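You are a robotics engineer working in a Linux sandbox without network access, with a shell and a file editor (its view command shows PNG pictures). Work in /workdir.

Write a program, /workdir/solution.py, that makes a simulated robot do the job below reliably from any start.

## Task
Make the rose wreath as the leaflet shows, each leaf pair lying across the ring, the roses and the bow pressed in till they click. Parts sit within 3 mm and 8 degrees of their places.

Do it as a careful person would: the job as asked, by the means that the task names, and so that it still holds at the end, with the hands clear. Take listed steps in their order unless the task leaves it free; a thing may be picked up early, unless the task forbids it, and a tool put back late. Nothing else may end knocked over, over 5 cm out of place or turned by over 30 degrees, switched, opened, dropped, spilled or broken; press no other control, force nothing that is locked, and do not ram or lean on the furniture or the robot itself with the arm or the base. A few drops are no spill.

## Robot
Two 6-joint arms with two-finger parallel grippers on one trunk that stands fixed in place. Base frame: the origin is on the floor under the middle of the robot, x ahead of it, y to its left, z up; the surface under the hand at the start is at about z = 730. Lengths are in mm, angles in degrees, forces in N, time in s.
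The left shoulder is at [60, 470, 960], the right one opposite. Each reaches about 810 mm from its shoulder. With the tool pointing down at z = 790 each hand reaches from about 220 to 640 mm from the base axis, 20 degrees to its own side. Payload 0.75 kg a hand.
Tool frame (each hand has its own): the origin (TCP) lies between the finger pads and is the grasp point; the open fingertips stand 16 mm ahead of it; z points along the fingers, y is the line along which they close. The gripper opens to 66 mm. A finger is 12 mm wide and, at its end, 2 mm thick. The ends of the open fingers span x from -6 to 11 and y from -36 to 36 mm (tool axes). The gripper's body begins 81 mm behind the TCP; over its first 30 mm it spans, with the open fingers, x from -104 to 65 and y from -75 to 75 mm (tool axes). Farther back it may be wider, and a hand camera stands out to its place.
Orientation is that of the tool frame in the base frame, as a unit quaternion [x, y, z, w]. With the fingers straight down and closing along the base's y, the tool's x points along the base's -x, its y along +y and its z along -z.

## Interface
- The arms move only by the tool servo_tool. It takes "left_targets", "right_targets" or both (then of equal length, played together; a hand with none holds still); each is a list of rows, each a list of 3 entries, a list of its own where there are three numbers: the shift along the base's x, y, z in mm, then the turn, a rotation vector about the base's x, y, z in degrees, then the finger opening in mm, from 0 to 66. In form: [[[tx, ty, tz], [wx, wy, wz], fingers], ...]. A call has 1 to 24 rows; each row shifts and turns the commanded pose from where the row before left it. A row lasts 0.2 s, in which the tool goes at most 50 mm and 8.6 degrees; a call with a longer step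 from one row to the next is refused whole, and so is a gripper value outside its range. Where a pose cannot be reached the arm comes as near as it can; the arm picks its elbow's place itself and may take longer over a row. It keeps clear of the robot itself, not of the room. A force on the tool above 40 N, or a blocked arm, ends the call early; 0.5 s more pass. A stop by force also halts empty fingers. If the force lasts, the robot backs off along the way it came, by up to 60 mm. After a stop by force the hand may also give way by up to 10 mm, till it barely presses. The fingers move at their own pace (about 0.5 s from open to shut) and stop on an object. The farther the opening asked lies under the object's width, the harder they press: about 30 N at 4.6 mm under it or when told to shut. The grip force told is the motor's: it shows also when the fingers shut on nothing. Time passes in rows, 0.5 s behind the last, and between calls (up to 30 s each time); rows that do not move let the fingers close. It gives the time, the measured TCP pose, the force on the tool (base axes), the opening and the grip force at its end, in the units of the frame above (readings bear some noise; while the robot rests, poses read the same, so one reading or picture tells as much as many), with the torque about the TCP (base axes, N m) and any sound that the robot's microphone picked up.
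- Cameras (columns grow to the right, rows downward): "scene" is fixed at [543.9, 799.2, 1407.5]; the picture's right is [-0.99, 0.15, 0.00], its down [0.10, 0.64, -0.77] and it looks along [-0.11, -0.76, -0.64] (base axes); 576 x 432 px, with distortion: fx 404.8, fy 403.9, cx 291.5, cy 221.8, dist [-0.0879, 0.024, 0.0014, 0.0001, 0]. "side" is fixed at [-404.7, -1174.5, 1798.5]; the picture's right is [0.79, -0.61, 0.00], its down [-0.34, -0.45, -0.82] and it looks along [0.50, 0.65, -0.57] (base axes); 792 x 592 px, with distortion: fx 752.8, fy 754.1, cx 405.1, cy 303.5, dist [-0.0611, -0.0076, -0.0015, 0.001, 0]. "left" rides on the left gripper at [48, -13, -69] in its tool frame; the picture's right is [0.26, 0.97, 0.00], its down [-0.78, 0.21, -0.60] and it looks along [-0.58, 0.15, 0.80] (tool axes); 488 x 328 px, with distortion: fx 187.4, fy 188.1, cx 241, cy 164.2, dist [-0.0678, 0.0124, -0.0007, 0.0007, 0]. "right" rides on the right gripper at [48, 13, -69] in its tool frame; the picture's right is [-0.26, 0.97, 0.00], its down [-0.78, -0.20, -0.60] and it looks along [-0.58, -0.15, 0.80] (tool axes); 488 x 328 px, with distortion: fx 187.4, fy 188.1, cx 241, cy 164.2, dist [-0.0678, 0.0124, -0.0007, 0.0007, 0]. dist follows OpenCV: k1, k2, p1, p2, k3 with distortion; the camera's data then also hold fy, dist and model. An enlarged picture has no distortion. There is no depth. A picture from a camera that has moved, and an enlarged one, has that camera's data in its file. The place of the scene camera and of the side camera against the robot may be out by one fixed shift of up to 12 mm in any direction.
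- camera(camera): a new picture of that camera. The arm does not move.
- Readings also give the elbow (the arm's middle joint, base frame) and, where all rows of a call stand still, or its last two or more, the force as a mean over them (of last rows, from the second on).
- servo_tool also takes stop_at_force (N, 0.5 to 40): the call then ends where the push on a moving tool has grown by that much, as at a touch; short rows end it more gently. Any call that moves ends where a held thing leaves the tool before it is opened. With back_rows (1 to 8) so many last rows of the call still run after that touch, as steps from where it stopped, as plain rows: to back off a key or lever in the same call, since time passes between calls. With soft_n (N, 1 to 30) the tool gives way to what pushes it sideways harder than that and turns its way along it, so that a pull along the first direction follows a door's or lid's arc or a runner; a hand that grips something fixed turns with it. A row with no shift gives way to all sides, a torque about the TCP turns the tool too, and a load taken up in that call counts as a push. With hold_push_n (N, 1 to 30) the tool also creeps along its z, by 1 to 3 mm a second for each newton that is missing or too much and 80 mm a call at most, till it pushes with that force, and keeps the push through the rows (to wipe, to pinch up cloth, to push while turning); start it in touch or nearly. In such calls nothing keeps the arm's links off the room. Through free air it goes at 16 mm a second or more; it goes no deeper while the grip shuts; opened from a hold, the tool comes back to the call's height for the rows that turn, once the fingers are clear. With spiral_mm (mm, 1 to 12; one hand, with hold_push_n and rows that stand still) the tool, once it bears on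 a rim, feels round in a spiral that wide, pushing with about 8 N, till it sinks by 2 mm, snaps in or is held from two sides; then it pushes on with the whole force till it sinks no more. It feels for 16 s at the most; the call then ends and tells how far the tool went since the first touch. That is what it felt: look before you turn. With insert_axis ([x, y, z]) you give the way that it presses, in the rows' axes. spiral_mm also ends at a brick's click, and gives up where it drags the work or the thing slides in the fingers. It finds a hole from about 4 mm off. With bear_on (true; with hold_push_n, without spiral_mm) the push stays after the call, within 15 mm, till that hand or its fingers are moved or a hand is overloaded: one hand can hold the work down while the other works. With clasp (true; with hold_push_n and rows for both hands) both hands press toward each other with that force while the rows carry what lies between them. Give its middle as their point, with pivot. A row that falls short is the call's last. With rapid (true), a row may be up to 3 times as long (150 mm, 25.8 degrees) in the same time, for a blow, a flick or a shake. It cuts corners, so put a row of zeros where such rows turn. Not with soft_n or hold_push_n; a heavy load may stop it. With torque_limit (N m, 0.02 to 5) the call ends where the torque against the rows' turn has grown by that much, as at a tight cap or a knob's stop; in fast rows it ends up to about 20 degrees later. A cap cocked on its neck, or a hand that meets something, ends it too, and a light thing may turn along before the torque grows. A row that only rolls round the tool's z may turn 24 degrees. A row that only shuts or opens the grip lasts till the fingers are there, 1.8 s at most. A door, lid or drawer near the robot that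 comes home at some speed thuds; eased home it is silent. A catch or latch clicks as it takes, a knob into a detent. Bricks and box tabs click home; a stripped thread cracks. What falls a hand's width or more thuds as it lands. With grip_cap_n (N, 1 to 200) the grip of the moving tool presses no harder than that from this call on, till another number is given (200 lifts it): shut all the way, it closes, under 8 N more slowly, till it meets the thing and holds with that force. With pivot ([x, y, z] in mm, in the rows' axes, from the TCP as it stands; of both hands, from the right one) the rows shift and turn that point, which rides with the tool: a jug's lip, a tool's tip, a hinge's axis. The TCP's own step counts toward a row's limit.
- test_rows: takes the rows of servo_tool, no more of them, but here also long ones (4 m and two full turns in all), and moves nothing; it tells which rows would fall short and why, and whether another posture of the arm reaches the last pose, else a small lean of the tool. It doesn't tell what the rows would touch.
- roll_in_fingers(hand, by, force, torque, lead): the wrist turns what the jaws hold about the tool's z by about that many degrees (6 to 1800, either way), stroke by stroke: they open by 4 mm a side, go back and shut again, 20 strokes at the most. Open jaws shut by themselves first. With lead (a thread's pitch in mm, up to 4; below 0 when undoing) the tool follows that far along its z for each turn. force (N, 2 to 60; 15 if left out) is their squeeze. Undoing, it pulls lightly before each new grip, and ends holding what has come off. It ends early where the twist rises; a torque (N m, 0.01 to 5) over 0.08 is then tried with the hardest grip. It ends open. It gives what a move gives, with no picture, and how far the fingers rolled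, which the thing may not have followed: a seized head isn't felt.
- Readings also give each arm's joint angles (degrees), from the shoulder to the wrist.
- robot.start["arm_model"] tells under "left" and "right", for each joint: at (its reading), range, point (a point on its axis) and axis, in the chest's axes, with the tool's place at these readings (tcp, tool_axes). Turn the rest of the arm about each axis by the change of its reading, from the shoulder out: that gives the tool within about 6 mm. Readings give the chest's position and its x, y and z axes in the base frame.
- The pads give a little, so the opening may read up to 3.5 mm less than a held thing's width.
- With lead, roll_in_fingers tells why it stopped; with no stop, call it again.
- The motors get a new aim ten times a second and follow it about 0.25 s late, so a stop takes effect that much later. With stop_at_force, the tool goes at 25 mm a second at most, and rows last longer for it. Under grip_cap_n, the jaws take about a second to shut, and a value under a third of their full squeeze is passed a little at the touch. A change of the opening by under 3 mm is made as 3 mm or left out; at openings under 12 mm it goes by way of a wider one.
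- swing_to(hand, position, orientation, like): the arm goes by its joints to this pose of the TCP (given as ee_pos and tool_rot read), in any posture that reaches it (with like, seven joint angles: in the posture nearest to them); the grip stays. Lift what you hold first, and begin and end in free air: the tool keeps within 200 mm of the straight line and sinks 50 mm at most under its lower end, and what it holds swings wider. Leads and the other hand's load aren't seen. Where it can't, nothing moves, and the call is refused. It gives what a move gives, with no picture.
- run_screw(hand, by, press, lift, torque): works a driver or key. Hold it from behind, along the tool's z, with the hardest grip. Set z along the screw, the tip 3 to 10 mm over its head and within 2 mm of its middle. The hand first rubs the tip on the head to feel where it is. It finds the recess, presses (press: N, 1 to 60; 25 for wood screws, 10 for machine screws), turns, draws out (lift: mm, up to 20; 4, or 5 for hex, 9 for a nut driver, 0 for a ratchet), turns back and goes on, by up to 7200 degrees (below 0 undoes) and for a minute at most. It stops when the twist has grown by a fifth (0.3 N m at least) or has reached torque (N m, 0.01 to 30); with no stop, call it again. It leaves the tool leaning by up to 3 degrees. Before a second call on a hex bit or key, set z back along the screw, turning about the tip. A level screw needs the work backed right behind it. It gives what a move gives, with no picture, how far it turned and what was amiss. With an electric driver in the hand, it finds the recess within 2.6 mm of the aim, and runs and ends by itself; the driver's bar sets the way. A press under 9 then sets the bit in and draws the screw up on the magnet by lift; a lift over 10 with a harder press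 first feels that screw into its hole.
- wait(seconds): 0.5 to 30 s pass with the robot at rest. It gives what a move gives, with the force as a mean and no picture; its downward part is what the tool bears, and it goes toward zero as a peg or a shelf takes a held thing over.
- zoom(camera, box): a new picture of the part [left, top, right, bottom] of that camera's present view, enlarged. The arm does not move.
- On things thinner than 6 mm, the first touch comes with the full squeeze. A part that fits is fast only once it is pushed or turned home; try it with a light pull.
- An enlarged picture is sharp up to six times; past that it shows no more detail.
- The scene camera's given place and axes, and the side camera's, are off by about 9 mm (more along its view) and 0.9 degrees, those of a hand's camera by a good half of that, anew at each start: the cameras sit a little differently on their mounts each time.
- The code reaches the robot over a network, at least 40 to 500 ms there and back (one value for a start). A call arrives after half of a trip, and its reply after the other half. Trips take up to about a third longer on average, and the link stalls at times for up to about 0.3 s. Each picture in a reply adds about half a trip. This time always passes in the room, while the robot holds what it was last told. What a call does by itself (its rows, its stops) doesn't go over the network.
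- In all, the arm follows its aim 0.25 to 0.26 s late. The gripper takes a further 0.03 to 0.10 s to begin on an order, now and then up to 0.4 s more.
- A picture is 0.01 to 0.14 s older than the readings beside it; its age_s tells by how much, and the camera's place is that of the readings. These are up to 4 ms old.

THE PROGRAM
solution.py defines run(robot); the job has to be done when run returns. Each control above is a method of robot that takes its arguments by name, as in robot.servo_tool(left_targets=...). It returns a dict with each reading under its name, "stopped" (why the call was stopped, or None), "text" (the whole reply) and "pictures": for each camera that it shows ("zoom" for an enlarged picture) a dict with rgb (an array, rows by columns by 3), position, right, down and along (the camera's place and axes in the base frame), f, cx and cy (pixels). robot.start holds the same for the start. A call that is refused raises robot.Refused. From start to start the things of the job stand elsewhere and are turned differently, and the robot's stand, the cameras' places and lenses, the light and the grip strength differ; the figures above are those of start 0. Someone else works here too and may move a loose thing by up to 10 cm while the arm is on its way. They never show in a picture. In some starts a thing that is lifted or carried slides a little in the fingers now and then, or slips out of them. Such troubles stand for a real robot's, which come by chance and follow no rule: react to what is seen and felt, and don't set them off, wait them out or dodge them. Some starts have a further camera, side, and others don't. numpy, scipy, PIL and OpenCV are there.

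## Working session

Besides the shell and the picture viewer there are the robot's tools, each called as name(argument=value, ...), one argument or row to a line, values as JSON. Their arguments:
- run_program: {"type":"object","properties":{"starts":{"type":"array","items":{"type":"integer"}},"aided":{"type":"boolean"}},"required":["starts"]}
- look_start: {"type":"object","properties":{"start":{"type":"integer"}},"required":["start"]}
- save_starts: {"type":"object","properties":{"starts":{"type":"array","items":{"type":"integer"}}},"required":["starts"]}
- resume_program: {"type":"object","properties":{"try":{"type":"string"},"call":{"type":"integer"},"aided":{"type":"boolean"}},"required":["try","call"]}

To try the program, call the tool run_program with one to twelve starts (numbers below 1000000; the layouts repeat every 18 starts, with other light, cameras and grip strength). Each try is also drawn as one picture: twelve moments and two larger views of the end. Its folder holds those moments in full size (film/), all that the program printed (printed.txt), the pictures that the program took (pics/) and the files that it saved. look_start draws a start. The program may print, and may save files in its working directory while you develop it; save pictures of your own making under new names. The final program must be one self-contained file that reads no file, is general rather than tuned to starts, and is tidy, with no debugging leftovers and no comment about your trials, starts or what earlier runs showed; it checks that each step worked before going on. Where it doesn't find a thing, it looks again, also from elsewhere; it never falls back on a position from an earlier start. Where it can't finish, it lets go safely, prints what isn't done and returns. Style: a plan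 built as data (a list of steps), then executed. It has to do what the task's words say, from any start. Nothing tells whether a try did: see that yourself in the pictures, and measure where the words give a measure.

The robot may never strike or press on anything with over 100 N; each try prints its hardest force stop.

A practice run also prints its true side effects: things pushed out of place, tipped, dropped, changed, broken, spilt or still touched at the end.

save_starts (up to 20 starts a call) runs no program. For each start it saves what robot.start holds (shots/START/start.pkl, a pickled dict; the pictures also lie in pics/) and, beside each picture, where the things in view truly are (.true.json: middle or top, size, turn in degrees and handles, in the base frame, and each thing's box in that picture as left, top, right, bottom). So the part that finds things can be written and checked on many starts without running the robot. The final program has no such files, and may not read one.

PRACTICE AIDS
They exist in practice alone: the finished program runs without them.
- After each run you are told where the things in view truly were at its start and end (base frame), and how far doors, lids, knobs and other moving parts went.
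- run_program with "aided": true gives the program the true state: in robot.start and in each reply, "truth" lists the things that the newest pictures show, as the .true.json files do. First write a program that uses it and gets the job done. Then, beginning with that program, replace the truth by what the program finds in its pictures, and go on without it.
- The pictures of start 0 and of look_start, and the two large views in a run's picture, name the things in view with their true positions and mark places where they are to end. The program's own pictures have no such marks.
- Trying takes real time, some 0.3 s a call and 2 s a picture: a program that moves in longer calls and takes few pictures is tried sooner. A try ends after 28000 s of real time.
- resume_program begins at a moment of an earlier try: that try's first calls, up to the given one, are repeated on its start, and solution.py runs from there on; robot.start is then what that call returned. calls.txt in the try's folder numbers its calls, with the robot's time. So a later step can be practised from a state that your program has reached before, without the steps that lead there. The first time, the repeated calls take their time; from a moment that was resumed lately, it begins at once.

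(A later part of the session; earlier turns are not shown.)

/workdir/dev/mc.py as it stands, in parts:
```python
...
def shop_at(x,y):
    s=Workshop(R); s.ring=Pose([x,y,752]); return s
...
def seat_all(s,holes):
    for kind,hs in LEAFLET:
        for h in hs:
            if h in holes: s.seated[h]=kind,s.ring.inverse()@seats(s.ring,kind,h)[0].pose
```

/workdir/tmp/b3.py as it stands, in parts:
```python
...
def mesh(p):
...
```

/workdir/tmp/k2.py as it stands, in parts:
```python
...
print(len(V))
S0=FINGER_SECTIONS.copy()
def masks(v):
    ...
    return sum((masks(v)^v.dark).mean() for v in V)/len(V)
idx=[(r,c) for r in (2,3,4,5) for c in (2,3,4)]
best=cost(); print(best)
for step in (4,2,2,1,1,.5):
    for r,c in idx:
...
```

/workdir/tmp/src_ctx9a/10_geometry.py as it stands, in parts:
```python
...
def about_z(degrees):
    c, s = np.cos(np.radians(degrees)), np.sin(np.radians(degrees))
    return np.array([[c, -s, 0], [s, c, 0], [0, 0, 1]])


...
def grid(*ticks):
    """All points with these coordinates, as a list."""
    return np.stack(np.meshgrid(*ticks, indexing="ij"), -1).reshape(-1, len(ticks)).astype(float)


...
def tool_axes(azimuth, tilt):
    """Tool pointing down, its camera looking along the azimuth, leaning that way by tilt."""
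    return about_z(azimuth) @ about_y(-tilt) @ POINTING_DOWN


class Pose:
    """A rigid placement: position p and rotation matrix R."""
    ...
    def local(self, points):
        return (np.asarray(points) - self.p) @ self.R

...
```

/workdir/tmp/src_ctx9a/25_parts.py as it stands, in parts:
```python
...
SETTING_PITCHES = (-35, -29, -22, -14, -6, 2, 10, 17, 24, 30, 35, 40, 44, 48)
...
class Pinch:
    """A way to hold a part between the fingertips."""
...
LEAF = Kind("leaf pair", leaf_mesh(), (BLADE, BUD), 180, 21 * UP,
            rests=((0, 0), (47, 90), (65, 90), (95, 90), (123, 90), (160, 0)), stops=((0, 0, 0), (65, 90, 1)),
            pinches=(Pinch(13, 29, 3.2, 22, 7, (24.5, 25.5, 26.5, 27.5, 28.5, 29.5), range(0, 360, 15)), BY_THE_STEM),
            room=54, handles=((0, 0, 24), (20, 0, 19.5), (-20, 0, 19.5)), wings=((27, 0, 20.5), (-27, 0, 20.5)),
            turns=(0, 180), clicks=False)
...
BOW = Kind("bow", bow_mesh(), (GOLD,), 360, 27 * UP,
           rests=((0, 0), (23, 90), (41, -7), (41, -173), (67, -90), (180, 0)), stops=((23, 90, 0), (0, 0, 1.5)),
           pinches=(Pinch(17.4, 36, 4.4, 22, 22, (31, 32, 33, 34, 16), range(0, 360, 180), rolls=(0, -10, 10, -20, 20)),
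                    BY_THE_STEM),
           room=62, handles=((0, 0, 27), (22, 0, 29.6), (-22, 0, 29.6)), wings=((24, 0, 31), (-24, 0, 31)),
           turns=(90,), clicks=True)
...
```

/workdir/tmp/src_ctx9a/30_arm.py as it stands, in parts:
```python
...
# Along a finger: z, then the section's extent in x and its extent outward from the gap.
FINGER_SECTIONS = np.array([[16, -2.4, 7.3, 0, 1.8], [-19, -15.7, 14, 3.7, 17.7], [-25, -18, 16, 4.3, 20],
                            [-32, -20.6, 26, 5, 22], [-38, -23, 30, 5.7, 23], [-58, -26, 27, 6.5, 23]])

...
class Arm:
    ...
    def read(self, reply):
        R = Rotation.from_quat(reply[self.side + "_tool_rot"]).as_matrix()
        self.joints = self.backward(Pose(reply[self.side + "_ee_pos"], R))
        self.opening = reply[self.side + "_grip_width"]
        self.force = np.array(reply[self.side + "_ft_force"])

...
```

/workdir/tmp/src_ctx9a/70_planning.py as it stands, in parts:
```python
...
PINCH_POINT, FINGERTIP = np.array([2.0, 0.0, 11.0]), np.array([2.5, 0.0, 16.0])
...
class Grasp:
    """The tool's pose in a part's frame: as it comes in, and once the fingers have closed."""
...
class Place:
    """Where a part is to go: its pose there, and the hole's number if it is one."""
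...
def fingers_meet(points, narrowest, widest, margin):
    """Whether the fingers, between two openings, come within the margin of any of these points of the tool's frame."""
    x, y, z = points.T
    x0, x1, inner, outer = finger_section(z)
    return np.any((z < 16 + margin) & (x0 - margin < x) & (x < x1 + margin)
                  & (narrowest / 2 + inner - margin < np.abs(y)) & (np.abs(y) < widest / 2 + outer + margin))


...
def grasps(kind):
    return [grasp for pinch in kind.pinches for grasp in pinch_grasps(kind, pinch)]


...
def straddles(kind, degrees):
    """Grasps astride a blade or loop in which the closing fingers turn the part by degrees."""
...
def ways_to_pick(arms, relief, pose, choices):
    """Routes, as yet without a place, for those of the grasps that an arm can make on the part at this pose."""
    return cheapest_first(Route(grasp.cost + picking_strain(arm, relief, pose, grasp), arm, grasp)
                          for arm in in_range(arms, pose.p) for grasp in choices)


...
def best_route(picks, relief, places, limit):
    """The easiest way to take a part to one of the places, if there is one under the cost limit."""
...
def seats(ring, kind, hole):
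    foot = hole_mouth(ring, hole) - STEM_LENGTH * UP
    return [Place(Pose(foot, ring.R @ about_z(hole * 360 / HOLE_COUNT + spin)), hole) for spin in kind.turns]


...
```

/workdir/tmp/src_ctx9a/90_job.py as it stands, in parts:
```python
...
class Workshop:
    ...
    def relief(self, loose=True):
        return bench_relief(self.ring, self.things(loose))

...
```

View /workdir/tmp/m.png

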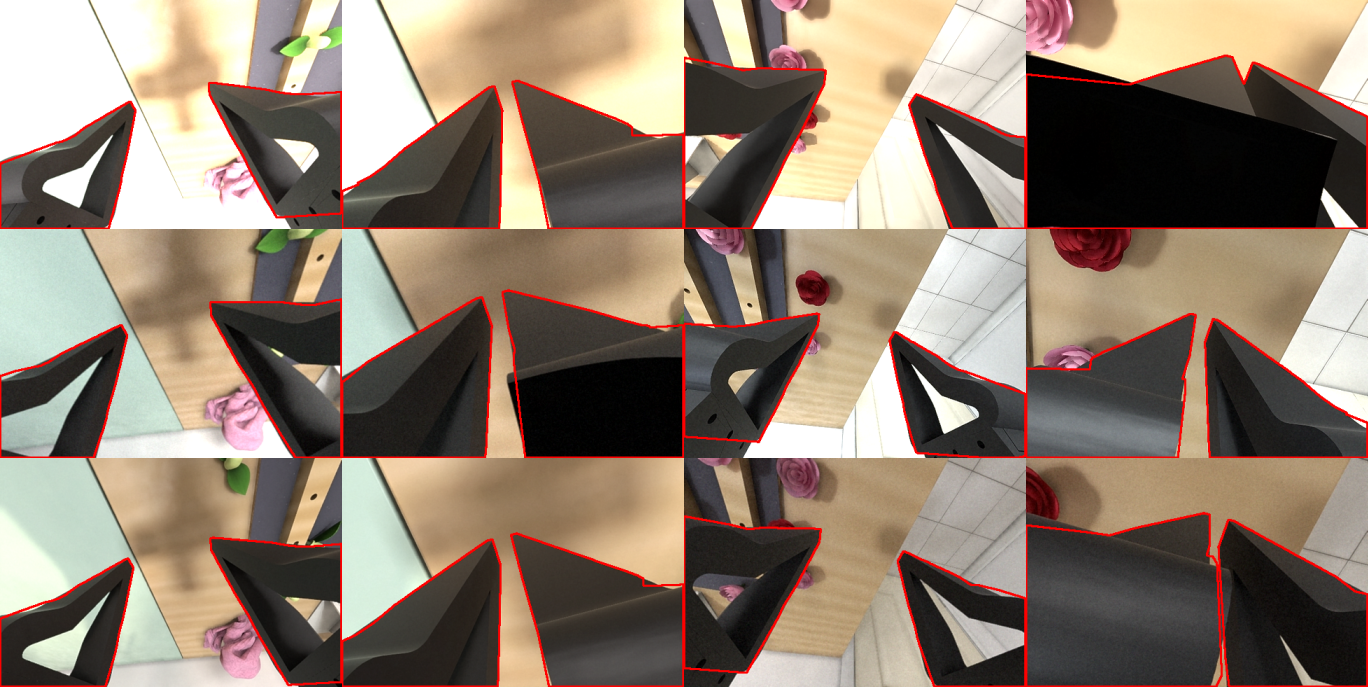

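```bash
cd /workdir; python3 - <<'E'
src=open('tmp/k2.py').read()
src=src.replace("S0=FINGER_SECTIONS.copy()","FINGER_SECTIONS=np.array([[16, -2.4, 7.3, 0, 1.8], [-19, -15.7, 14, 3.7, 17.7], [-30, -20, 16.5, 5, 23],[-39, -23, 22, 5.7, 24], [-58, -26, 23, 6.5, 26]])")
src=src.replace("idx=[(r,c) for r in (2,3,4,5) for c in (2,3,4)]","idx=[(2,2),(3,2),(4,2),(2,0),(3,0),(2,3),(3,3),(4,3)]").replace("(4,2,2,1,1,.5)","(1,1,.5)")
exec(src)
E
```

```text
80
0.12364257469794955
1 0.12364257469794955 [[-30.0, -20.0, 16.5, 5.0, 23.0], [-39.0, -23.0, 22.0, 5.7, 24.0], [-58.0, -26.0, 23.0, 6.5, 26.0]]
1 0.12364257469794955 [[-30.0, -20.0, 16.5, 5.0, 23.0], [-39.0, -23.0, 22.0, 5.7, 24.0], [-58.0, -26.0, 23.0, 6.5, 26.0]]
0.5 0.12364257469794955 [[-30.0, -20.0, 16.5, 5.0, 23.0], [-39.0, -23.0, 22.0, 5.7, 24.0], [-58.0, -26.0, 23.0, 6.5, 26.0]]
```

View /workdir/tmp/m.png

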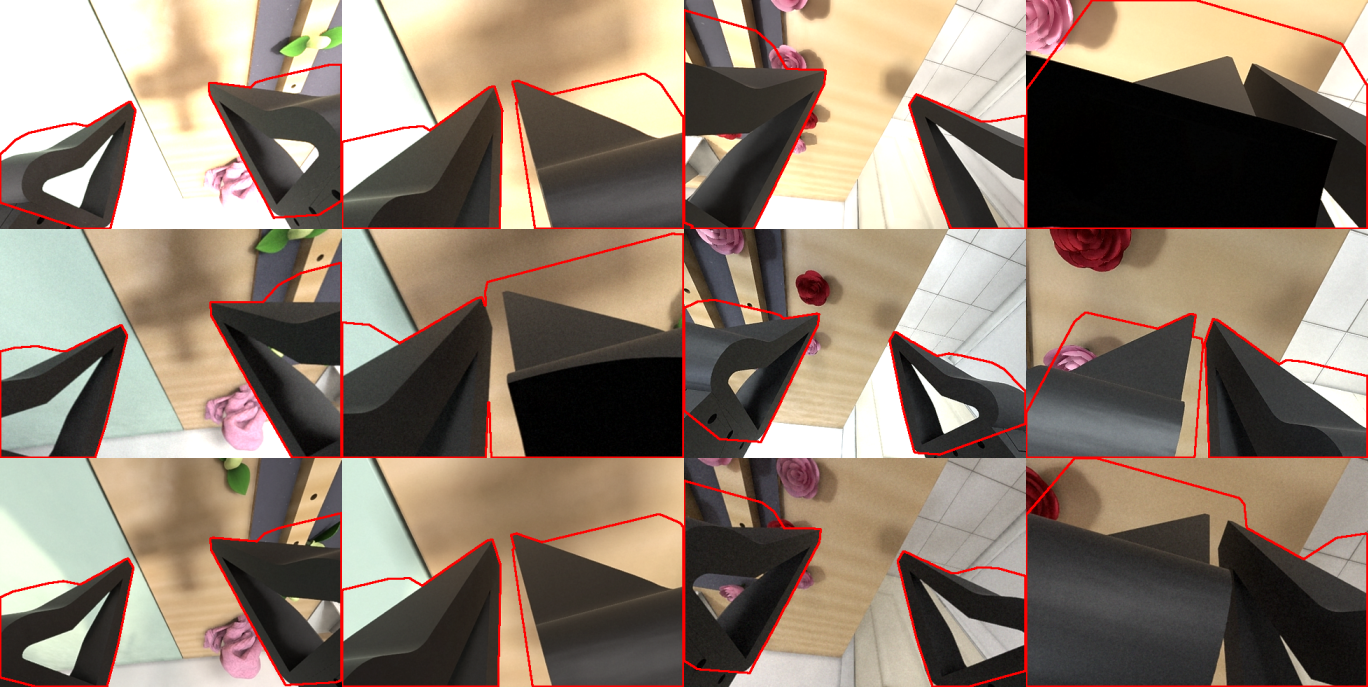

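```bash
cd /workdir; python3 - <<'E'
src=open('tmp/k2.py').read()
src=src.replace("S0=FINGER_SECTIONS.copy()","import lib; lib.FINGER_SECTIONS=FINGER_SECTIONS=np.array([[16, -2.4, 7.3, 0, 1.8], [-19, -15.7, 14, 3.7, 17.7], [-30, -20, 16.5, 5, 23],[-39, -23, 22, 5.7, 24], [-58, -26, 23, 6.5, 26]])")
src=src.replace("idx=[(r,c) for r in (2,3,4,5) for c in (2,3,4)]","idx=[(2,2),(3,2),(4,2),(2,0),(3,0),(2,3),(3,3),(4,3)]").replace("(4,2,2,1,1,.5)","(1,1,.5)").replace("4,.7)","4,.5)")
exec(src)
E
```

```text
80
0.07397235486539327
1 0.06988981739108639 [[-31.0, -20.0, 15.5, 6.0, 23.0], [-40.0, -23.0, 22.0, 6.7, 24.0], [-58.0, -26.0, 28.0, 7.5, 26.0]]
1 0.06917565924700457 [[-31.0, -20.0, 15.5, 6.0, 23.0], [-40.0, -23.0, 22.0, 5.7, 24.0], [-58.0, -26.0, 30.0, 8.5, 26.0]]
0.5 0.06914730285255931 [[-31.0, -20.0, 15.5, 5.5, 23.0], [-40.0, -23.0, 22.0, 5.7, 24.0], [-58.0, -26.0, 30.0, 8.5, 26.0]]
```

View /workdir/tmp/m.png

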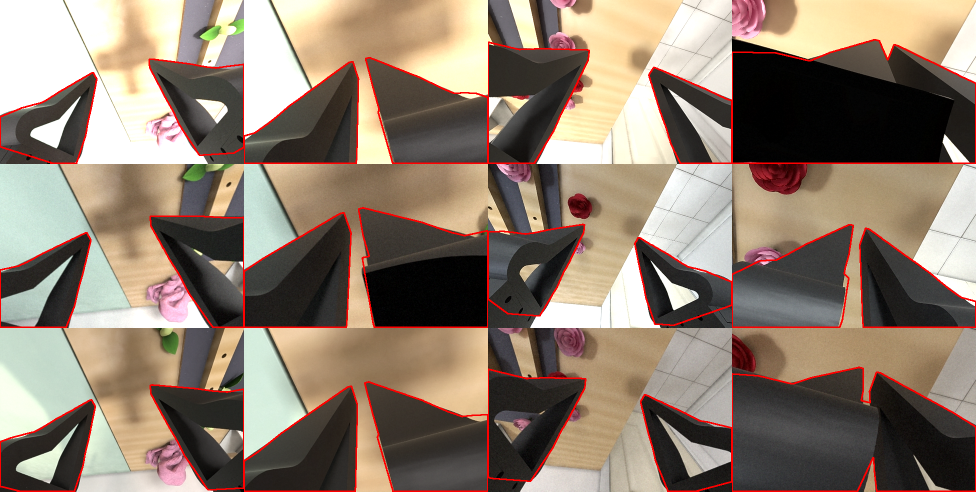

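```bash
cd /workdir; python3 - <<'E'
import re
p='src/30_arm.py'; s=open(p).read()
s=s.replace("""FINGER_SECTIONS = np.array([[16, -2.4, 7.3, 0, 1.8], [-19, -15.7, 14, 3.7, 17.7], [-25, -18, 16, 4.3, 20],
                            [-32, -20.6, 26, 5, 22], [-38, -23, 30, 5.7, 23], [-58, -26, 27, 6.5, 23]])""",
"""FINGER_SECTIONS = np.array([[16, -2.4, 7.3, 0, 1.8], [-19, -15.7, 14, 3.7, 17.7], [-31, -20, 16, 5, 23],
                            [-40, -23, 22, 5.7, 24], [-58, -26, 27, 7.5, 26]])""")
open(p,'w').write(s)
E
awk '/check the wreath after the bow/{f=1} f' runs/036_start2/log.txt | grep -v -E 'settle|bear' | sed -E 's/tip \[[^]]*\] c //; s/ +/ /g' | cut -c1-190 | head -75
```

```text
check the wreath after the bow
 #1975 refine 0.86 d [-5. -4.6 -0.3] [ 572.5 -128.3 755.2] yaw -45.6 tilt 0.5 TRUE leaf [ 572.1 -128.5 755. ] yaw 135.0 tilt 0
 #1975 refine 0.86 d [-5. -4.6 -0.2] [ 572.5 -128.3 755.3] yaw -45.5 tilt 0.4 TRUE leaf [ 572.1 -128.5 755. ] yaw 135.0 tilt 0
 #1975 refine 0.86 d [-5. -4.6 -0.3] [ 572.5 -128.3 755.2] yaw -45.6 tilt 0.6 TRUE leaf [ 572.1 -128.5 755. ] yaw 135.0 tilt 0
 #1976 refine 0.91 d [-5.9 1. -0.1] [ 487. -141.9 755.4] yaw 76.0 tilt 0.4 TRUE leaf [ 486.1 -141.5 755. ] yaw -104.0 tilt 0
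 #1976 refine 0.91 d [-5.9 1. -0.2] [ 487. -141.9 755.3] yaw 76.0 tilt 0.5 TRUE leaf [ 486.1 -141.5 755. ] yaw -104.0 tilt 0
 #1976 refine 0.91 d [-5.9 1. -0.1] [ 487. -142. 755.4] yaw 75.9 tilt 0.2 TRUE leaf [ 486.1 -141.5 755. ] yaw -104.0 tilt 0
 #1977 refine 0.91 d [-2.2 5.2 0.2] [422.8 -83.7 755.7] yaw -156.0 tilt 0.3 TRUE leaf [422.1 -83.5 755. ] yaw -156.0 tilt 0
 #1977 refine 0.91 d [-2.2 5.2 0.2] [422.8 -83.7 755.7] yaw -156.0 tilt 0.2 TRUE leaf [422.1 -83.5 755. ] yaw -156.0 tilt 0
 #1977 refine 0.90 d [-2.2 5.2 0.2] [422.8 -83.7 755.7] yaw -156.0 tilt 0.2 TRUE leaf [422.1 -83.5 755. ] yaw -156.0 tilt 0
 #1978 refine 0.87 d [-4.9 3.9 0.5] [ 448.1 -118.9 758.9] yaw 84.8 tilt 0.9 TRUE pink [ 448.1 -119.5 759. ] yaw 10.0 tilt 0
 #1978 refine 0.88 d [-4.9 3.9 0.5] [ 448.1 -118.9 759. ] yaw 84.9 tilt 1.0 TRUE pink [ 448.1 -119.5 759. ] yaw 10.0 tilt 0
 #1978 refine 0.88 d [-4.9 3.9 0.4] [ 448.1 -118.9 758.9] yaw 84.0 tilt 0.9 TRUE pink [ 448.1 -119.5 759. ] yaw 10.0 tilt 0
 #1979 refine 0.89 d [-2.6 -6.9 -0. ] [602.4 -96.5 758.4] yaw -108.8 tilt 0.4 TRUE pink [602.1 -95.5 759. ] yaw 105.0 tilt 0
 #1979 refine 0.86 d [-2.6 -7. 0. ] [602.4 -96.6 758.5] yaw -106.5 tilt 0.4 TRUE pink [602.1 -95.5 759. ] yaw 105.0 tilt 0
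 #1979 refine 0.88 d [-2.5 -6.9 -0.1] [602.5 -96.6 758.3] yaw -110.6 tilt 0.4 TRUE pink [602.1 -95.5 759. ] yaw 105.0 tilt 0
 #1980 refine 0.90 d [-6.5 -1.9 -0.1] [ 530.1 -144.7 758.3] yaw 166.4 tilt 0.2 TRUE red [ 530.1 -144.5 759. ] yaw 92.0 tilt 0
 #1980 refine 0.90 d [-6.5 -1.9 -0.1] [ 530.1 -144.7 758.4] yaw 167.0 tilt 0.3 TRUE red [ 530.1 -144.5 759. ] yaw 92.0 tilt 0
 #1980 refine 0.89 d [-6.5 -1.9 -0.1] [ 530.1 -144.7 758.4] yaw 165.6 tilt 0.1 TRUE red [ 530.1 -144.5 759. ] yaw 92.0 tilt 0
 #1983 refine 0.91 d [7.4 0.2 0.2] [500.3 52.2 755.7] yaw 99.2 tilt 0.2 TRUE leaf [500.1 52.5 755. ] yaw -81.0 tilt 0
 #1983 refine 0.91 d [7.5 0.2 0.2] [500.3 52.2 755.7] yaw 99.3 tilt 0.4 TRUE leaf [500.1 52.5 755. ] yaw -81.0 tilt 0
 #1983 refine 0.90 d [7.4 0.2 0.2] [500.3 52.2 755.7] yaw 99.1 tilt 0.3 TRUE leaf [500.1 52.5 755. ] yaw -81.0 tilt 0
 #1984 refine 0.91 d [ 3.8 5.5 -0.1] [428.8 3.4 755.4] yaw 139.3 tilt 0.3 TRUE leaf [429.1 3.5 755. ] yaw -41.0 tilt 0
 #1984 refine 0.91 d [ 3.8 5.5 -0.1] [428.8 3.4 755.4] yaw 139.3 tilt 0.2 TRUE leaf [429.1 3.5 755. ] yaw -41.0 tilt 0
 #1984 refine 0.91 d [ 3.8 5.5 -0.1] [428.8 3.4 755.4] yaw 139.2 tilt 0.2 TRUE leaf [429.1 3.5 755. ] yaw -41.0 tilt 0
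 #1985 refine 0.13 d [2.1 0.1 0.2] [617.2 -45.4 755.7] yaw 177.8 tilt 0.3 TRUE leaf [615.1 -53.5 755. ] yaw -28.0 tilt 0
 #1985 refine 0.16 d [-0.1 2.6 -0.2] [615.1 -42.9 755.3] yaw -171.2 tilt 0.7 TRUE leaf [615.1 -53.5 755. ] yaw -28.0 tilt 0
 #1985 refine 0.92 d [ 0.5 -8.6 0.1] [615.6 -54. 755.6] yaw 152.2 tilt 0.2 TRUE leaf [615.1 -53.5 755. ] yaw -28.0 tilt 0
 #1986 refine 0.86 d [ 5.4 -5.8 0.3] [582.8 26.9 755.8] yaw 49.0 tilt 0.9 TRUE leaf [583.1 27.5 755. ] yaw -131.0 tilt 0
 #1986 refine 0.85 d [ 5.4 -5.9 0.2] [582.8 26.9 755.7] yaw 49.1 tilt 0.9 TRUE leaf [583.1 27.5 755. ] yaw -131.0 tilt 0
 #1986 refine 0.85 d [ 5.4 -5.8 0.3] [582.8 26.9 755.8] yaw 48.9 tilt 0.9 TRUE leaf [583.1 27.5 755. ] yaw -131.0 tilt 0
 #1987 refine 0.87 d [6.1 3.3 0.3] [459.4 35.3 758.8] yaw -48.9 tilt 0.5 TRUE pink [459.1 35.5 759. ] yaw -51.0 tilt 0
 #1987 refine 0.87 d [6.1 3.3 0.4] [459.4 35.4 758.8] yaw -48.0 tilt 0.5 TRUE pink [459.1 35.5 759. ] yaw -51.0 tilt 0
 #1987 refine 0.88 d [6.1 3.3 0.3] [459.4 35.3 758.8] yaw -49.4 tilt 0.6 TRUE pink [459.1 35.5 759. ] yaw -51.0 tilt 0
 #1988 refine 0.85 d [ 2.8 -7.5 0.9] [607.6 -9.1 759.3] yaw 136.6 tilt 0.7 TRUE pink [608.1 -10.5 759. ] yaw -82.0 tilt 0
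 #1988 refine 0.84 d [ 2.8 -7.6 0.9] [607.5 -9.1 759.3] yaw 138.5 tilt 0.7 TRUE pink [608.1 -10.5 759. ] yaw -82.0 tilt 0
 #1988 refine 0.84 d [ 3. -7.5 0.8] [607.7 -9.1 759.2] yaw 134.2 tilt 0.8 TRUE pink [608.1 -10.5 759. ] yaw -82.0 tilt 0
 #1989 refine 0.88 d [ 7.2 -2.8 0.5] [544.1 49.9 758.9] yaw 123.3 tilt 0.1 TRUE red [544.1 49.5 759. ] yaw -168.0 tilt 0
 #1989 refine 0.88 d [ 7.1 -2.8 0.5] [544.1 49.9 759. ] yaw 123.8 tilt 0.1 TRUE red [544.1 49.5 759. ] yaw -168.0 tilt 0
 #1989 refine 0.88 d [ 7.2 -2.8 0.4] [544.2 50. 758.9] yaw 121.0 tilt 0.4 TRUE red [544.1 49.5 759. ] yaw -168.0 tilt 0
 #1990 refine 0.75 d [0.5 6.4 0.2] [402.1 -37.9 756.7] yaw -95.1 tilt 0.2 TRUE ribb [401.1 -37.5 757. ] yaw -95.0 tilt 0
 #1990 refine 0.11 d [-0.9 -0.2 -0. ] [402. -51.7 756.6] yaw -63.6 tilt 0.8 TRUE ribb [401.1 -37.5 757. ] yaw -95.0 tilt 0
 #1990 refine 0.75 d [0.5 6.4 0.3] [402.1 -37.8 756.8] yaw -95.1 tilt 0.3 TRUE ribb [401.1 -37.5 757. ] yaw -95.0 tilt 0
 #1994 refine 0.80 d [-1.2 -0.6 0.6] [ 571.2 -128.9 755.8] yaw -45.2 tilt 0.6 TRUE leaf [ 572.1 -128.5 755. ] yaw 135.0 tilt 0
 #1998 refine 0.94 d [ 0.2 0.1 -0. ] [ 571.4 -128.8 755.8] yaw -45.3 tilt 0.4 TRUE leaf [ 572.1 -128.5 755. ] yaw 135.0 tilt 0
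 #2002 refine 0.93 d [ 0.1 0.1 -0.2] [ 571.5 -128.7 755.6] yaw -45.3 tilt 0.3 TRUE leaf [ 572.1 -128.5 755. ] yaw 135.0 tilt 0
 #2005 PUSHED -11.0 right cost 5.1 lean 22 wing 125 spin 30 open 40->24 used -0.7 goal -56.2
 #2006 refine 0.93 d [-0.2 -0. -0. ] [ 571.4 -128.7 755.6] yaw -48.9 tilt 0.1 TRUE leaf [ 572.1 -128.5 755. ] yaw 131.0 tilt 0
 #2010 refine 0.94 d [0.1 0.4 0.2] [ 571.5 -128.3 755.7] yaw -49.0 tilt 0.1 TRUE leaf [ 572.1 -128.5 755. ] yaw 131.0 tilt 0
 #2013 refine 0.88 d [ 0.1 -0.2 -0.3] [ 571.6 -128.5 755.4] yaw -49.0 tilt 0.0 TRUE leaf [ 572.1 -128.5 755. ] yaw 131.0 tilt 0
 #2016 PUSHED -7.0 right cost 5.0 lean 22 wing 125 spin 30 open 37->24 used -0.3 goal -56.0
 #2017 refine 0.94 d [ 0. -0.4 0.3] [ 571.6 -129. 755.7] yaw -50.6 tilt 0.1 TRUE leaf [ 572.1 -128.5 755. ] yaw 129.0 tilt 0
 #2021 refine 0.93 d [ 0.1 0.2 -0.1] [ 571.7 -128.8 755.6] yaw -50.6 tilt 0.2 TRUE leaf [ 572.1 -128.5 755. ] yaw 129.0 tilt 0
 #2025 refine 0.92 d [-0.2 0.2 0. ] [ 571.6 -128.5 755.6] yaw -50.7 tilt 0.1 TRUE leaf [ 572.1 -128.5 755. ] yaw 129.0 tilt 0
 #2028 PUSHED -5.3 right cost 4.8 lean 22 wing 126 spin 30 open 36->24 used -0.6 goal -55.9
 #2029 refine 0.93 d [ 0.2 -0.2 -0.2] [ 571.8 -128.8 755.4] yaw -52.7 tilt 0.3 TRUE leaf [ 572.1 -128.5 755. ] yaw 127.0 tilt 0
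 #2034 refine 0.89 d [ 0.2 -0. -0.4] [429. 3.4 755. ] yaw 139.6 tilt 0.2 TRUE leaf [429.1 3.5 755. ] yaw -40.0 tilt 0
 #2039 refine 0.92 d [-0.1 -0.1 0.4] [428.9 3.3 755.4] yaw 139.7 tilt 0.6 TRUE leaf [429.1 3.5 755. ] yaw -40.0 tilt 0
 #2043 refine 0.91 d [ 0.1 0.1 -0.1] [429. 3.4 755.2] yaw 139.6 tilt 0.8 TRUE leaf [429.1 3.5 755. ] yaw -40.0 tilt 0
 #2046 PUSHED 10.8 left cost 0.8 lean 14 wing 126 spin 0 open 38->22 used 0.1 goal 150.4
 #2047 refine 0.94 d [0. 0.2 0. ] [429.1 3.6 755.2] yaw 147.6 tilt 0.9 TRUE leaf [429.1 3.5 755. ] yaw -32.0 tilt 0
 #2053 refine 0.77 d [-0.7 0.1 -0.3] [614.9 -53.9 755.3] yaw 152.7 tilt 0.3 TRUE leaf [615.1 -53.5 755. ] yaw -28.0 tilt 0
 setback: neither hand gets at the leaf pair in hole 0
 #2065 track [0. 0. 0.] 0.0
 #2080 survey [('leaf', [617.0, -54.0], 0.67)]
 #2082 refine 0.92 d [-5.2 1. -0.1] [ 487.7 -141.9 755.4] yaw 76.2 tilt 0.3 TRUE leaf [ 487.1 -141.5 755. ] yaw -104.0 tilt 0
 #2082 refine 0.92 d [-5.2 1. -0.1] [ 487.7 -141.9 755.4] yaw 76.2 tilt 0.5 TRUE leaf [ 487.1 -141.5 755. ] yaw -104.0 tilt 0
 #2082 refine 0.92 d [-5.2 1. -0.1] [ 487.7 -141.9 755.4] yaw 76.1 tilt 0.4 TRUE leaf [ 487.1 -141.5 755. ] yaw -104.0 tilt 0
 #2083 refine 0.90 d [-1.8 5.1 0.3] [423.3 -83.7 755.8] yaw -155.8 tilt 0.3 TRUE leaf [423.1 -83.5 755. ] yaw -156.0 tilt 0
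 #2083 refine 0.90 d [-1.8 5.1 0.4] [423.3 -83.8 755.9] yaw -155.8 tilt 0.3 TRUE leaf [423.1 -83.5 755. ] yaw -156.0 tilt 0
 #2083 refine 0.90 d [-1.8 5.1 0.3] [423.3 -83.7 755.8] yaw -155.8 tilt 0.3 TRUE leaf [423.1 -83.5 755. ] yaw -156.0 tilt 0
 #2084 refine 0.87 d [-4.3 3.8 0.6] [ 448.7 -118.9 759.1] yaw 85.0 tilt 1.0 TRUE pink [ 449.1 -119.5 759. ] yaw 10.0 tilt 0
 #2084 refine 0.86 d [-4.3 3.8 0.7] [ 448.6 -118.9 759.1] yaw 85.7 tilt 1.0 TRUE pink [ 449.1 -119.5 759. ] yaw 10.0 tilt 0
 #2084 refine 0.87 d [-4.2 3.8 0.5] [ 448.7 -119. 759. ] yaw 83.9 tilt 0.7 TRUE pink [ 449.1 -119.5 759. ] yaw 10.0 tilt 0
 #2085 refine 0.89 d [-2. -6.4 0.1] [603. -95.9 758.5] yaw -108.4 tilt 0.4 TRUE pink [602.1 -94.5 759. ] yaw 106.0 tilt 0
```

```bash
cd /workdir; cat > dev/series.py <<'E'
import pickle,sys,numpy as np
for d in sys.argv[1:]:
    R=pickle.load(open(d+'/recs.pkl','rb'))+pickle.load(open(d+'/keep.pkl','rb')); R.sort(key=lambda r:r['n'])
    last={}; print(d)
    for r in R:
        c=r['ring'][0]
        for t in r['truth']:
            p=np.array(t['centre'])+r['off']-c
            if t['name'] in('leaf pair','ribbon bow') and abs(np.hypot(*p[:2])-103)<14 and t['tilt']<4 and 2<=p[2]<=6:
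                a=np.degrees(np.arctan2(p[1],p[0])); h=round(a/(360/14))%14
                e=(t['yaw']-a-(90 if h==7 else 0)+90)%180-90; rot=(a-h*360/14+180)%360-180
                if h not in last or abs(e-last[h])>3: print('  #%d hole %d err %.0f ringrot %.1f'%(r['n'],h,e,rot)) if h in last else 0; last[h]=e
E
python3 dev/series.py runs/036_start* runs/033_start*; for s in 2 11; do echo == $s; grep -E '^set|route|setback|PRESS' runs/036_start$s/log.txt | awk '/set pink rose 1/{f=1} /set red/{f=0} f' | cut -c1-110; done
```

```text
runs/036_start0
  #1417 hole 6 err -4 ringrot -0.1
runs/036_start11
  #325 hole 4 err -8 ringrot -0.2
  #730 hole 4 err 3 ringrot -0.6
  #730 hole 8 err 5 ringrot -1.7
  #802 hole 0 err 21 ringrot -1.7
  #995 hole 4 err 10 ringrot -0.2
  #1390 hole 4 err 4 ringrot 1.0
  #1419 hole 2 err 6 ringrot 1.0
  #2032 hole 2 err 0 ringrot 0.2
runs/036_start13
  #519 hole 12 err -8 ringrot -0.4
runs/036_start14
  #967 hole 10 err 4 ringrot -0.2
  #1089 hole 2 err -5 ringrot -1.5
  #1379 hole 4 err 6 ringrot 0.1
  #1711 hole 4 err 1 ringrot -1.1
  #1711 hole 2 err 2 ringrot -1.2
runs/036_start2
  #1464 hole 0 err -24 ringrot -3.4
  #1632 hole 12 err 10 ringrot -2.5
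  #1839 hole 6 err -12 ringrot -3.2
  #2080 hole 12 err 3 ringrot -4.1
  #2080 hole 6 err -2 ringrot -4.0
runs/036_start3
  #781 hole 10 err -4 ringrot 0.2
  #816 hole 12 err -4 ringrot -0.4
runs/036_start9
  #1533 hole 6 err 4 ringrot 0.2
runs/033_start18
  #446 hole 2 err -11 ringrot -0.3
runs/033_start21
runs/033_start26
runs/033_start27
runs/033_start29
runs/033_start31
runs/033_start32
runs/033_start34
runs/033_start35
  #223 hole 0 err 42 ringrot 3.2
  #272 hole 0 err -4 ringrot 6.4
  #437 hole 0 err -0 ringrot 6.3
== 2
set pink rose 1 of 4
  #512 route 4.40 left hole 9 spin 72 pitch 44 h 27.0 roll 0 picklean 43 margins 16 4 [ 452.8 -123.7  739. ] t
  setback: DROPPED on purpose at [97. 43.]
  #552 route 5.98 left hole 5 spin -72 pitch 48 h 27.0 roll 0 picklean 48 margins 4 9 [452.8  32.7 739. ] tilt
  setback: DROPPED on purpose at [ 60. 285.]
  #592 route 0.22 left hole 5 spin 0 pitch 10 h 27.0 roll 0 picklean 10 margins 20 14 [452.8  32.7 739. ] tilt
  #635 PRESS True left lean 6 TRUE pink [457.1  36.5 759. ] yaw -50.0 tilt 0
set pink rose 2 of 4
  #641 route 4.47 left hole 9 spin -108 pitch 44 h 27.0 roll 0 picklean 44 margins 18 4 [ 452.8 -123.7  739. ]
  setback: DROPPED on purpose at [-85. 374.]
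  setback: neither hand can take the pink rose as it lies
  #704 route 4.43 left hole 9 spin -144 pitch 44 h 27.0 roll 0 picklean 44 margins 21 4 [ 452.8 -123.7  739. ]
  setback: DROPPED on purpose at [103. 261.]
  #746 route 4.47 left hole 9 spin -144 pitch 44 h 27.0 roll 0 picklean 44 margins 16 4 [ 452.8 -123.7  739. ]
  #793 PRESS True right lean 0 TRUE pink [ 450.1 -119.5  759. ] yaw 11.0 tilt 0
set pink rose 3 of 4
  #800 route 5.27 left hole 1 spin -36 pitch 48 h 27.0 roll 0 picklean 48 margins 21 4 [605.2  -2.1 739. ] til
  setback: DROPPED on purpose at [ 59. 371.]
  #840 route 5.65 left hole None spin -144 pitch 135 h 27.0 roll 0 picklean 32 margins 13 23 [337.5  74.5 755.
  #864 route 3.88 right hole 13 spin 0 pitch 40 h 27.0 roll 0 picklean 11 margins 5 13 [605.2 -88.9 739. ] til
  setback: the pink rose could not be brought to its place: out of reach
  #971 route 3.45 left hole 1 spin -180 pitch 48 h 27.0 roll 0 picklean 10 margins 27 4 [605.2  -2.1 739. ] ti
  setback: DROPPED on purpose at [-14. -20.]
  #1011 route 8.55 right hole None spin 0 pitch -90 h 27.0 roll 0 picklean 35 margins 14 16 [362.5  59.8 737.2
  #1043 route 3.46 left hole 1 spin -180 pitch 48 h 27.0 roll 0 picklean 9 margins 18 4 [605.2  -2.1 739. ] ti
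  #1091 PRESS True right lean 51 TRUE pink [609.1  -7.5 759. ] yaw -81.0 tilt 0
set pink rose 4 of 4
  #1112 route 9.71 left hole None spin -45 pitch -140 h 23.7 roll 0 picklean 15 margins 8 26 [337.2  76.  761.
  setback: there is no pink rose where one was expected
  setback: there is no pink rose where one was expected
  #1199 route 4.75 right hole 13 spin 0 pitch -50 h 27.0 roll 0 picklean 8 margins 9 5 [605.2 -88.9 739. ] til
  #1255 PRESS True right lean 30 TRUE pink [603.1 -93.5 759. ] yaw 106.0 tilt 0
== 11
set pink rose 1 of 4
  #730 route 1.54 left hole 13 spin 0 pitch -22 h 27.0 roll 0 picklean 22 margins 27 9 [488.8   1.1 739. ] til
  setback: DROPPED on purpose at [ 89. 188.]
  #767 route 1.53 left hole 13 spin 0 pitch -22 h 27.0 roll 0 picklean 22 margins 21 9 [488.8   1.1 739. ] til
  setback: DROPPED on purpose at [119. -23.]
  #808 route 3.97 right hole None spin 75 pitch -45 h 28.8 roll 0 picklean 30 margins 5 31 [ 294.1 -112.9  740
  #837 route 7.70 right hole None spin 0 pitch -70 h 27.0 roll 0 picklean 15 margins 33 5 [394.7  21.9 737.2] 
  #864 route 1.49 left hole 13 spin 0 pitch -35 h 27.0 roll 0 picklean 22 margins 22 13 [488.8   1.1 739. ] ti
  #917 PRESS True left lean 21 TRUE pink [486.7  -0.5 759. ] yaw -34.0 tilt 0
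set pink rose 2 of 4
  #922 route 0.07 left hole 9 spin 0 pitch -6 h 27.0 roll 0 picklean 5 margins 32 15 [336.4 -33.7 739. ] tilt 
  setback: DROPPED on purpose at [-64. 191.]
  #960 route 0.10 left hole 9 spin -252 pitch 10 h 27.0 roll 0 picklean 4 margins 31 17 [336.4 -33.7 739. ] ti
  setback: DROPPED on purpose at [-29.  89.]
  #999 route 12.70 right hole None spin -180 pitch -153 h 24.9 roll 0 picklean 30 margins 13 32 [289.6 -81.7 7
  #1024 route 6.80 right hole None spin -252 pitch 135 h 27.0 roll 0 picklean 34 margins 31 20 [ 278.7 -123.4 
  setback: there is no pink rose where one was expected
  #1070 route 0.07 left hole 9 spin -72 pitch -6 h 27.0 roll 0 picklean 6 margins 31 15 [336.4 -33.7 739. ] ti
  #1123 PRESS True right lean 0 TRUE pink [333.7 -33.5 759. ] yaw 6.0 tilt 0
set pink rose 3 of 4
  setback: there is no pink rose where one was expected
  #1152 route 0.16 left hole 1 spin 72 pitch 10 h 27.0 roll 0 picklean 9 margins 20 15 [488.8  87.9 739. ] til
  setback: DROPPED on purpose at [-129.  377.]
  #1192 route 6.29 left hole None spin 36 pitch -70 h 27.0 roll 0 picklean 29 margins 24 12 [417.3  58.  737.3
  #1217 route 1.34 left hole 1 spin -180 pitch 30 h 27.0 roll 0 picklean 27 margins 17 22 [488.8  87.9 739. ] 
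  #1259 PRESS True left lean 6 TRUE pink [486.7  87.5 759. ] yaw 23.0 tilt 0
set pink rose 4 of 4
  setback: there is no pink rose where one was expected
  #1323 route 0.48 right hole None spin -162 pitch 56 h 26.0 roll 0 picklean 0 margins 33 31 [240.9 -79.5 740.
  #1346 route 1.59 right hole 5 spin -180 pitch 35 h 27.0 roll 0 picklean 22 margins 26 12 [336.4 122.7 739. ]
  setback: DROPPED on purpose at [-7. 68.]
  #1394 route 0.61 left hole None spin 8 pitch -53 h 26.3 roll 0 picklean 0 margins 18 12 [280.1 -76.1 738.9] 
  #1419 route 7.57 left hole None spin -108 pitch 70 h 27.0 roll 0 picklean 16 margins 9 13 [416.3  59.3 737.2
  #1449 route 1.31 left hole 5 spin 0 pitch -29 h 27.0 roll 0 picklean 26 margins 14 21 [336.4 122.7 739. ] ti
  #1498 PRESS True left lean 0 TRUE pink [335.7 121.5 759. ] yaw -41.0 tilt 0
```

```bash
cd /workdir; cat dev/mc.py; cat tmp/t4.py
```

```text
exec(open('/workdir/dev/lib.py').read())
import time
st=pickle.load(open('/workdir/shots/0/start.pkl','rb'))
class R: start=st
def shop_at(x,y):
    s=Workshop(R); s.ring=Pose([x,y,752]); return s
def gstr(g):
    return 'spin %.0f pitch %.0f h %.1f'%(heading(g.R[:,1])-90,np.degrees(np.arctan2(-g.R[2,0],-g.R[2,2])),g.place(PINCH_POINT)[2])
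def seat_all(s,holes):
    for kind,hs in LEAFLET:
        for h in hs:
            if h in holes: s.seated[h]=kind,s.ring.inverse()@seats(s.ring,kind,h)[0].pose
exec(open('/workdir/dev/mc.py').read())
for full in (0,1):
 for xy in ((469,0),(419,-50),(519,-50),(519,100),(419,100),(519,50),(469,-100)):
  s=shop_at(*xy); line=''
  for kind,hole in [(LEAF,h) for h in range(0,14,2)]+[(BOW,7)]:
    s.seated={}; seat_all(s,[h for h in range(14) if h!=hole and (full or h%2==0 or kind is BOW)]); relief=s.relief(); cs=[]
    for deg in (7,-7):
        p=seats(s.ring,kind,hole)[0].pose; p=Pose(p.p,about_z(-deg)@p.R)
        r=ways_to_pick(s.arms,relief,p,straddles(kind,deg))
        cs.append('%.0f'%r[0].cost if r else 'X')
    line+=' h%d:'%hole+'/'.join(cs)
  print(full,xy,line)
```

```bash
cd /workdir; cat > tmp/t5.py <<'E'
exec(open('/workdir/dev/mc.py').read())
def nudges(kind, degrees):
    options=[]; near=kind.mesh.surface[np.linalg.norm(kind.mesh.surface[:,:2],axis=1)>12]
    for wing in kind.wings:
        for spin,pitch in grid(range(0,360,15),SETTING_PITCHES):
            R=tool_axes(spin,pitch)
            def beside(angle): return Pose(about_z(-np.sign(degrees)*angle)@wing-R@PINCH_POINT,R)
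            touch=next((a for a in range(16,60,2) if not fingers_meet(beside(a).local(near),0,3,0)),None)
            if touch: options.append(Grasp(touch/20,Pinch(3,3,0,0),beside(touch+10),beside(touch)))
    return options
for xy in ((469,0),(519,-50),(519,100),(519,50),(469,-100)):
  s=shop_at(*xy); line=''
  for kind,hole in [(LEAF,h) for h in (0,2,12,4,10)]+[(BOW,7)]:
    s.seated={}; seat_all(s,[h for h in range(14) if h!=hole]); relief=s.relief(); cs=[]
    for deg in (7,-7,20,-20):
        p=seats(s.ring,kind,hole)[0].pose; g=p; p=Pose(p.p,about_z(-deg)@p.R); c=''
        r=ways_to_pick(s.arms,relief,p,straddles(kind,deg)); c+='%.0f'%r[0].cost if r else 'X'
        r=best_route(ways_to_pick(s.arms,relief,p,grasps(kind)),relief,[Place(g,hole)],44); c+='/%.0f'%r.cost if r else '/X'
        r=ways_to_pick(s.arms,relief,p,nudges(kind,deg)); c+='/%.0f'%r[0].cost if r else '/X'
        cs.append(c)
    line+='  h%d: '%hole+' '.join(cs)
  print(xy,line,flush=True)
E
time python3 tmp/t5.py
```

```text
(469, 0)   h0: X/7/X X/7/X X/7/X X/7/X  h2: 4/2/X 4/2/X X/2/X X/2/X  h12: 4/2/X 4/2/X X/2/X X/2/X  h4: 0/1/X 0/1/X 0/1/X 0/1/X  h10: 0/1/X 0/1/X 0/1/X 0/1/X  h7: 0/0/2 0/0/2 0/0/2 0/0/2
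(519, -50)   h0: X/8/X X/9/X X/11/X X/10/X  h2: X/5/X X/5/X X/5/X X/5/X  h12: 10/2/X 10/2/X X/2/X X/2/X  h4: 1/2/X 1/2/X 1/3/X 1/2/X  h10: 0/1/X 0/1/X 0/1/X 0/1/X  h7: 0/0/2 0/0/2 0/0/2 0/0/2
(519, 100)   h0: X/5/X X/6/X X/5/X X/8/X  h2: 4/2/X 4/2/X 5/2/X 5/2/X  h12: X/10/X X/12/X X/11/X X/15/X  h4: 0/1/X 0/1/X 0/1/X 0/1/X  h10: 1/3/X 1/3/X 1/3/X 1/3/X  h7: 0/0/2 0/0/2 0/0/2 0/0/2
(519, 50)   h0: X/9/X X/8/X X/10/X X/11/X  h2: 10/2/X 10/2/X X/2/X X/2/X  h12: X/5/X X/5/X X/5/X X/5/X  h4: 0/1/X 0/1/X 0/1/X 0/1/X  h10: 1/2/X 1/2/X 1/2/X 1/3/X  h7: 0/0/2 0/0/2 0/0/2 0/0/2
(469, -100)   h0: 4/3/X 4/3/X 4/3/X 4/3/X  h2: 5/5/X 5/5/X X/5/X X/5/X  h12: 0/1/X 0/1/X 0/1/X 0/1/X  h4: 1/2/X 1/2/X 1/2/X 1/2/X  h10: 0/1/X 0/1/X 0/1/X 0/1/X  h7: 0/0/2 0/0/2 0/0/2 0/0/2
real	5m52.538s
user	5m51.753s
sys	0m0.650s
```

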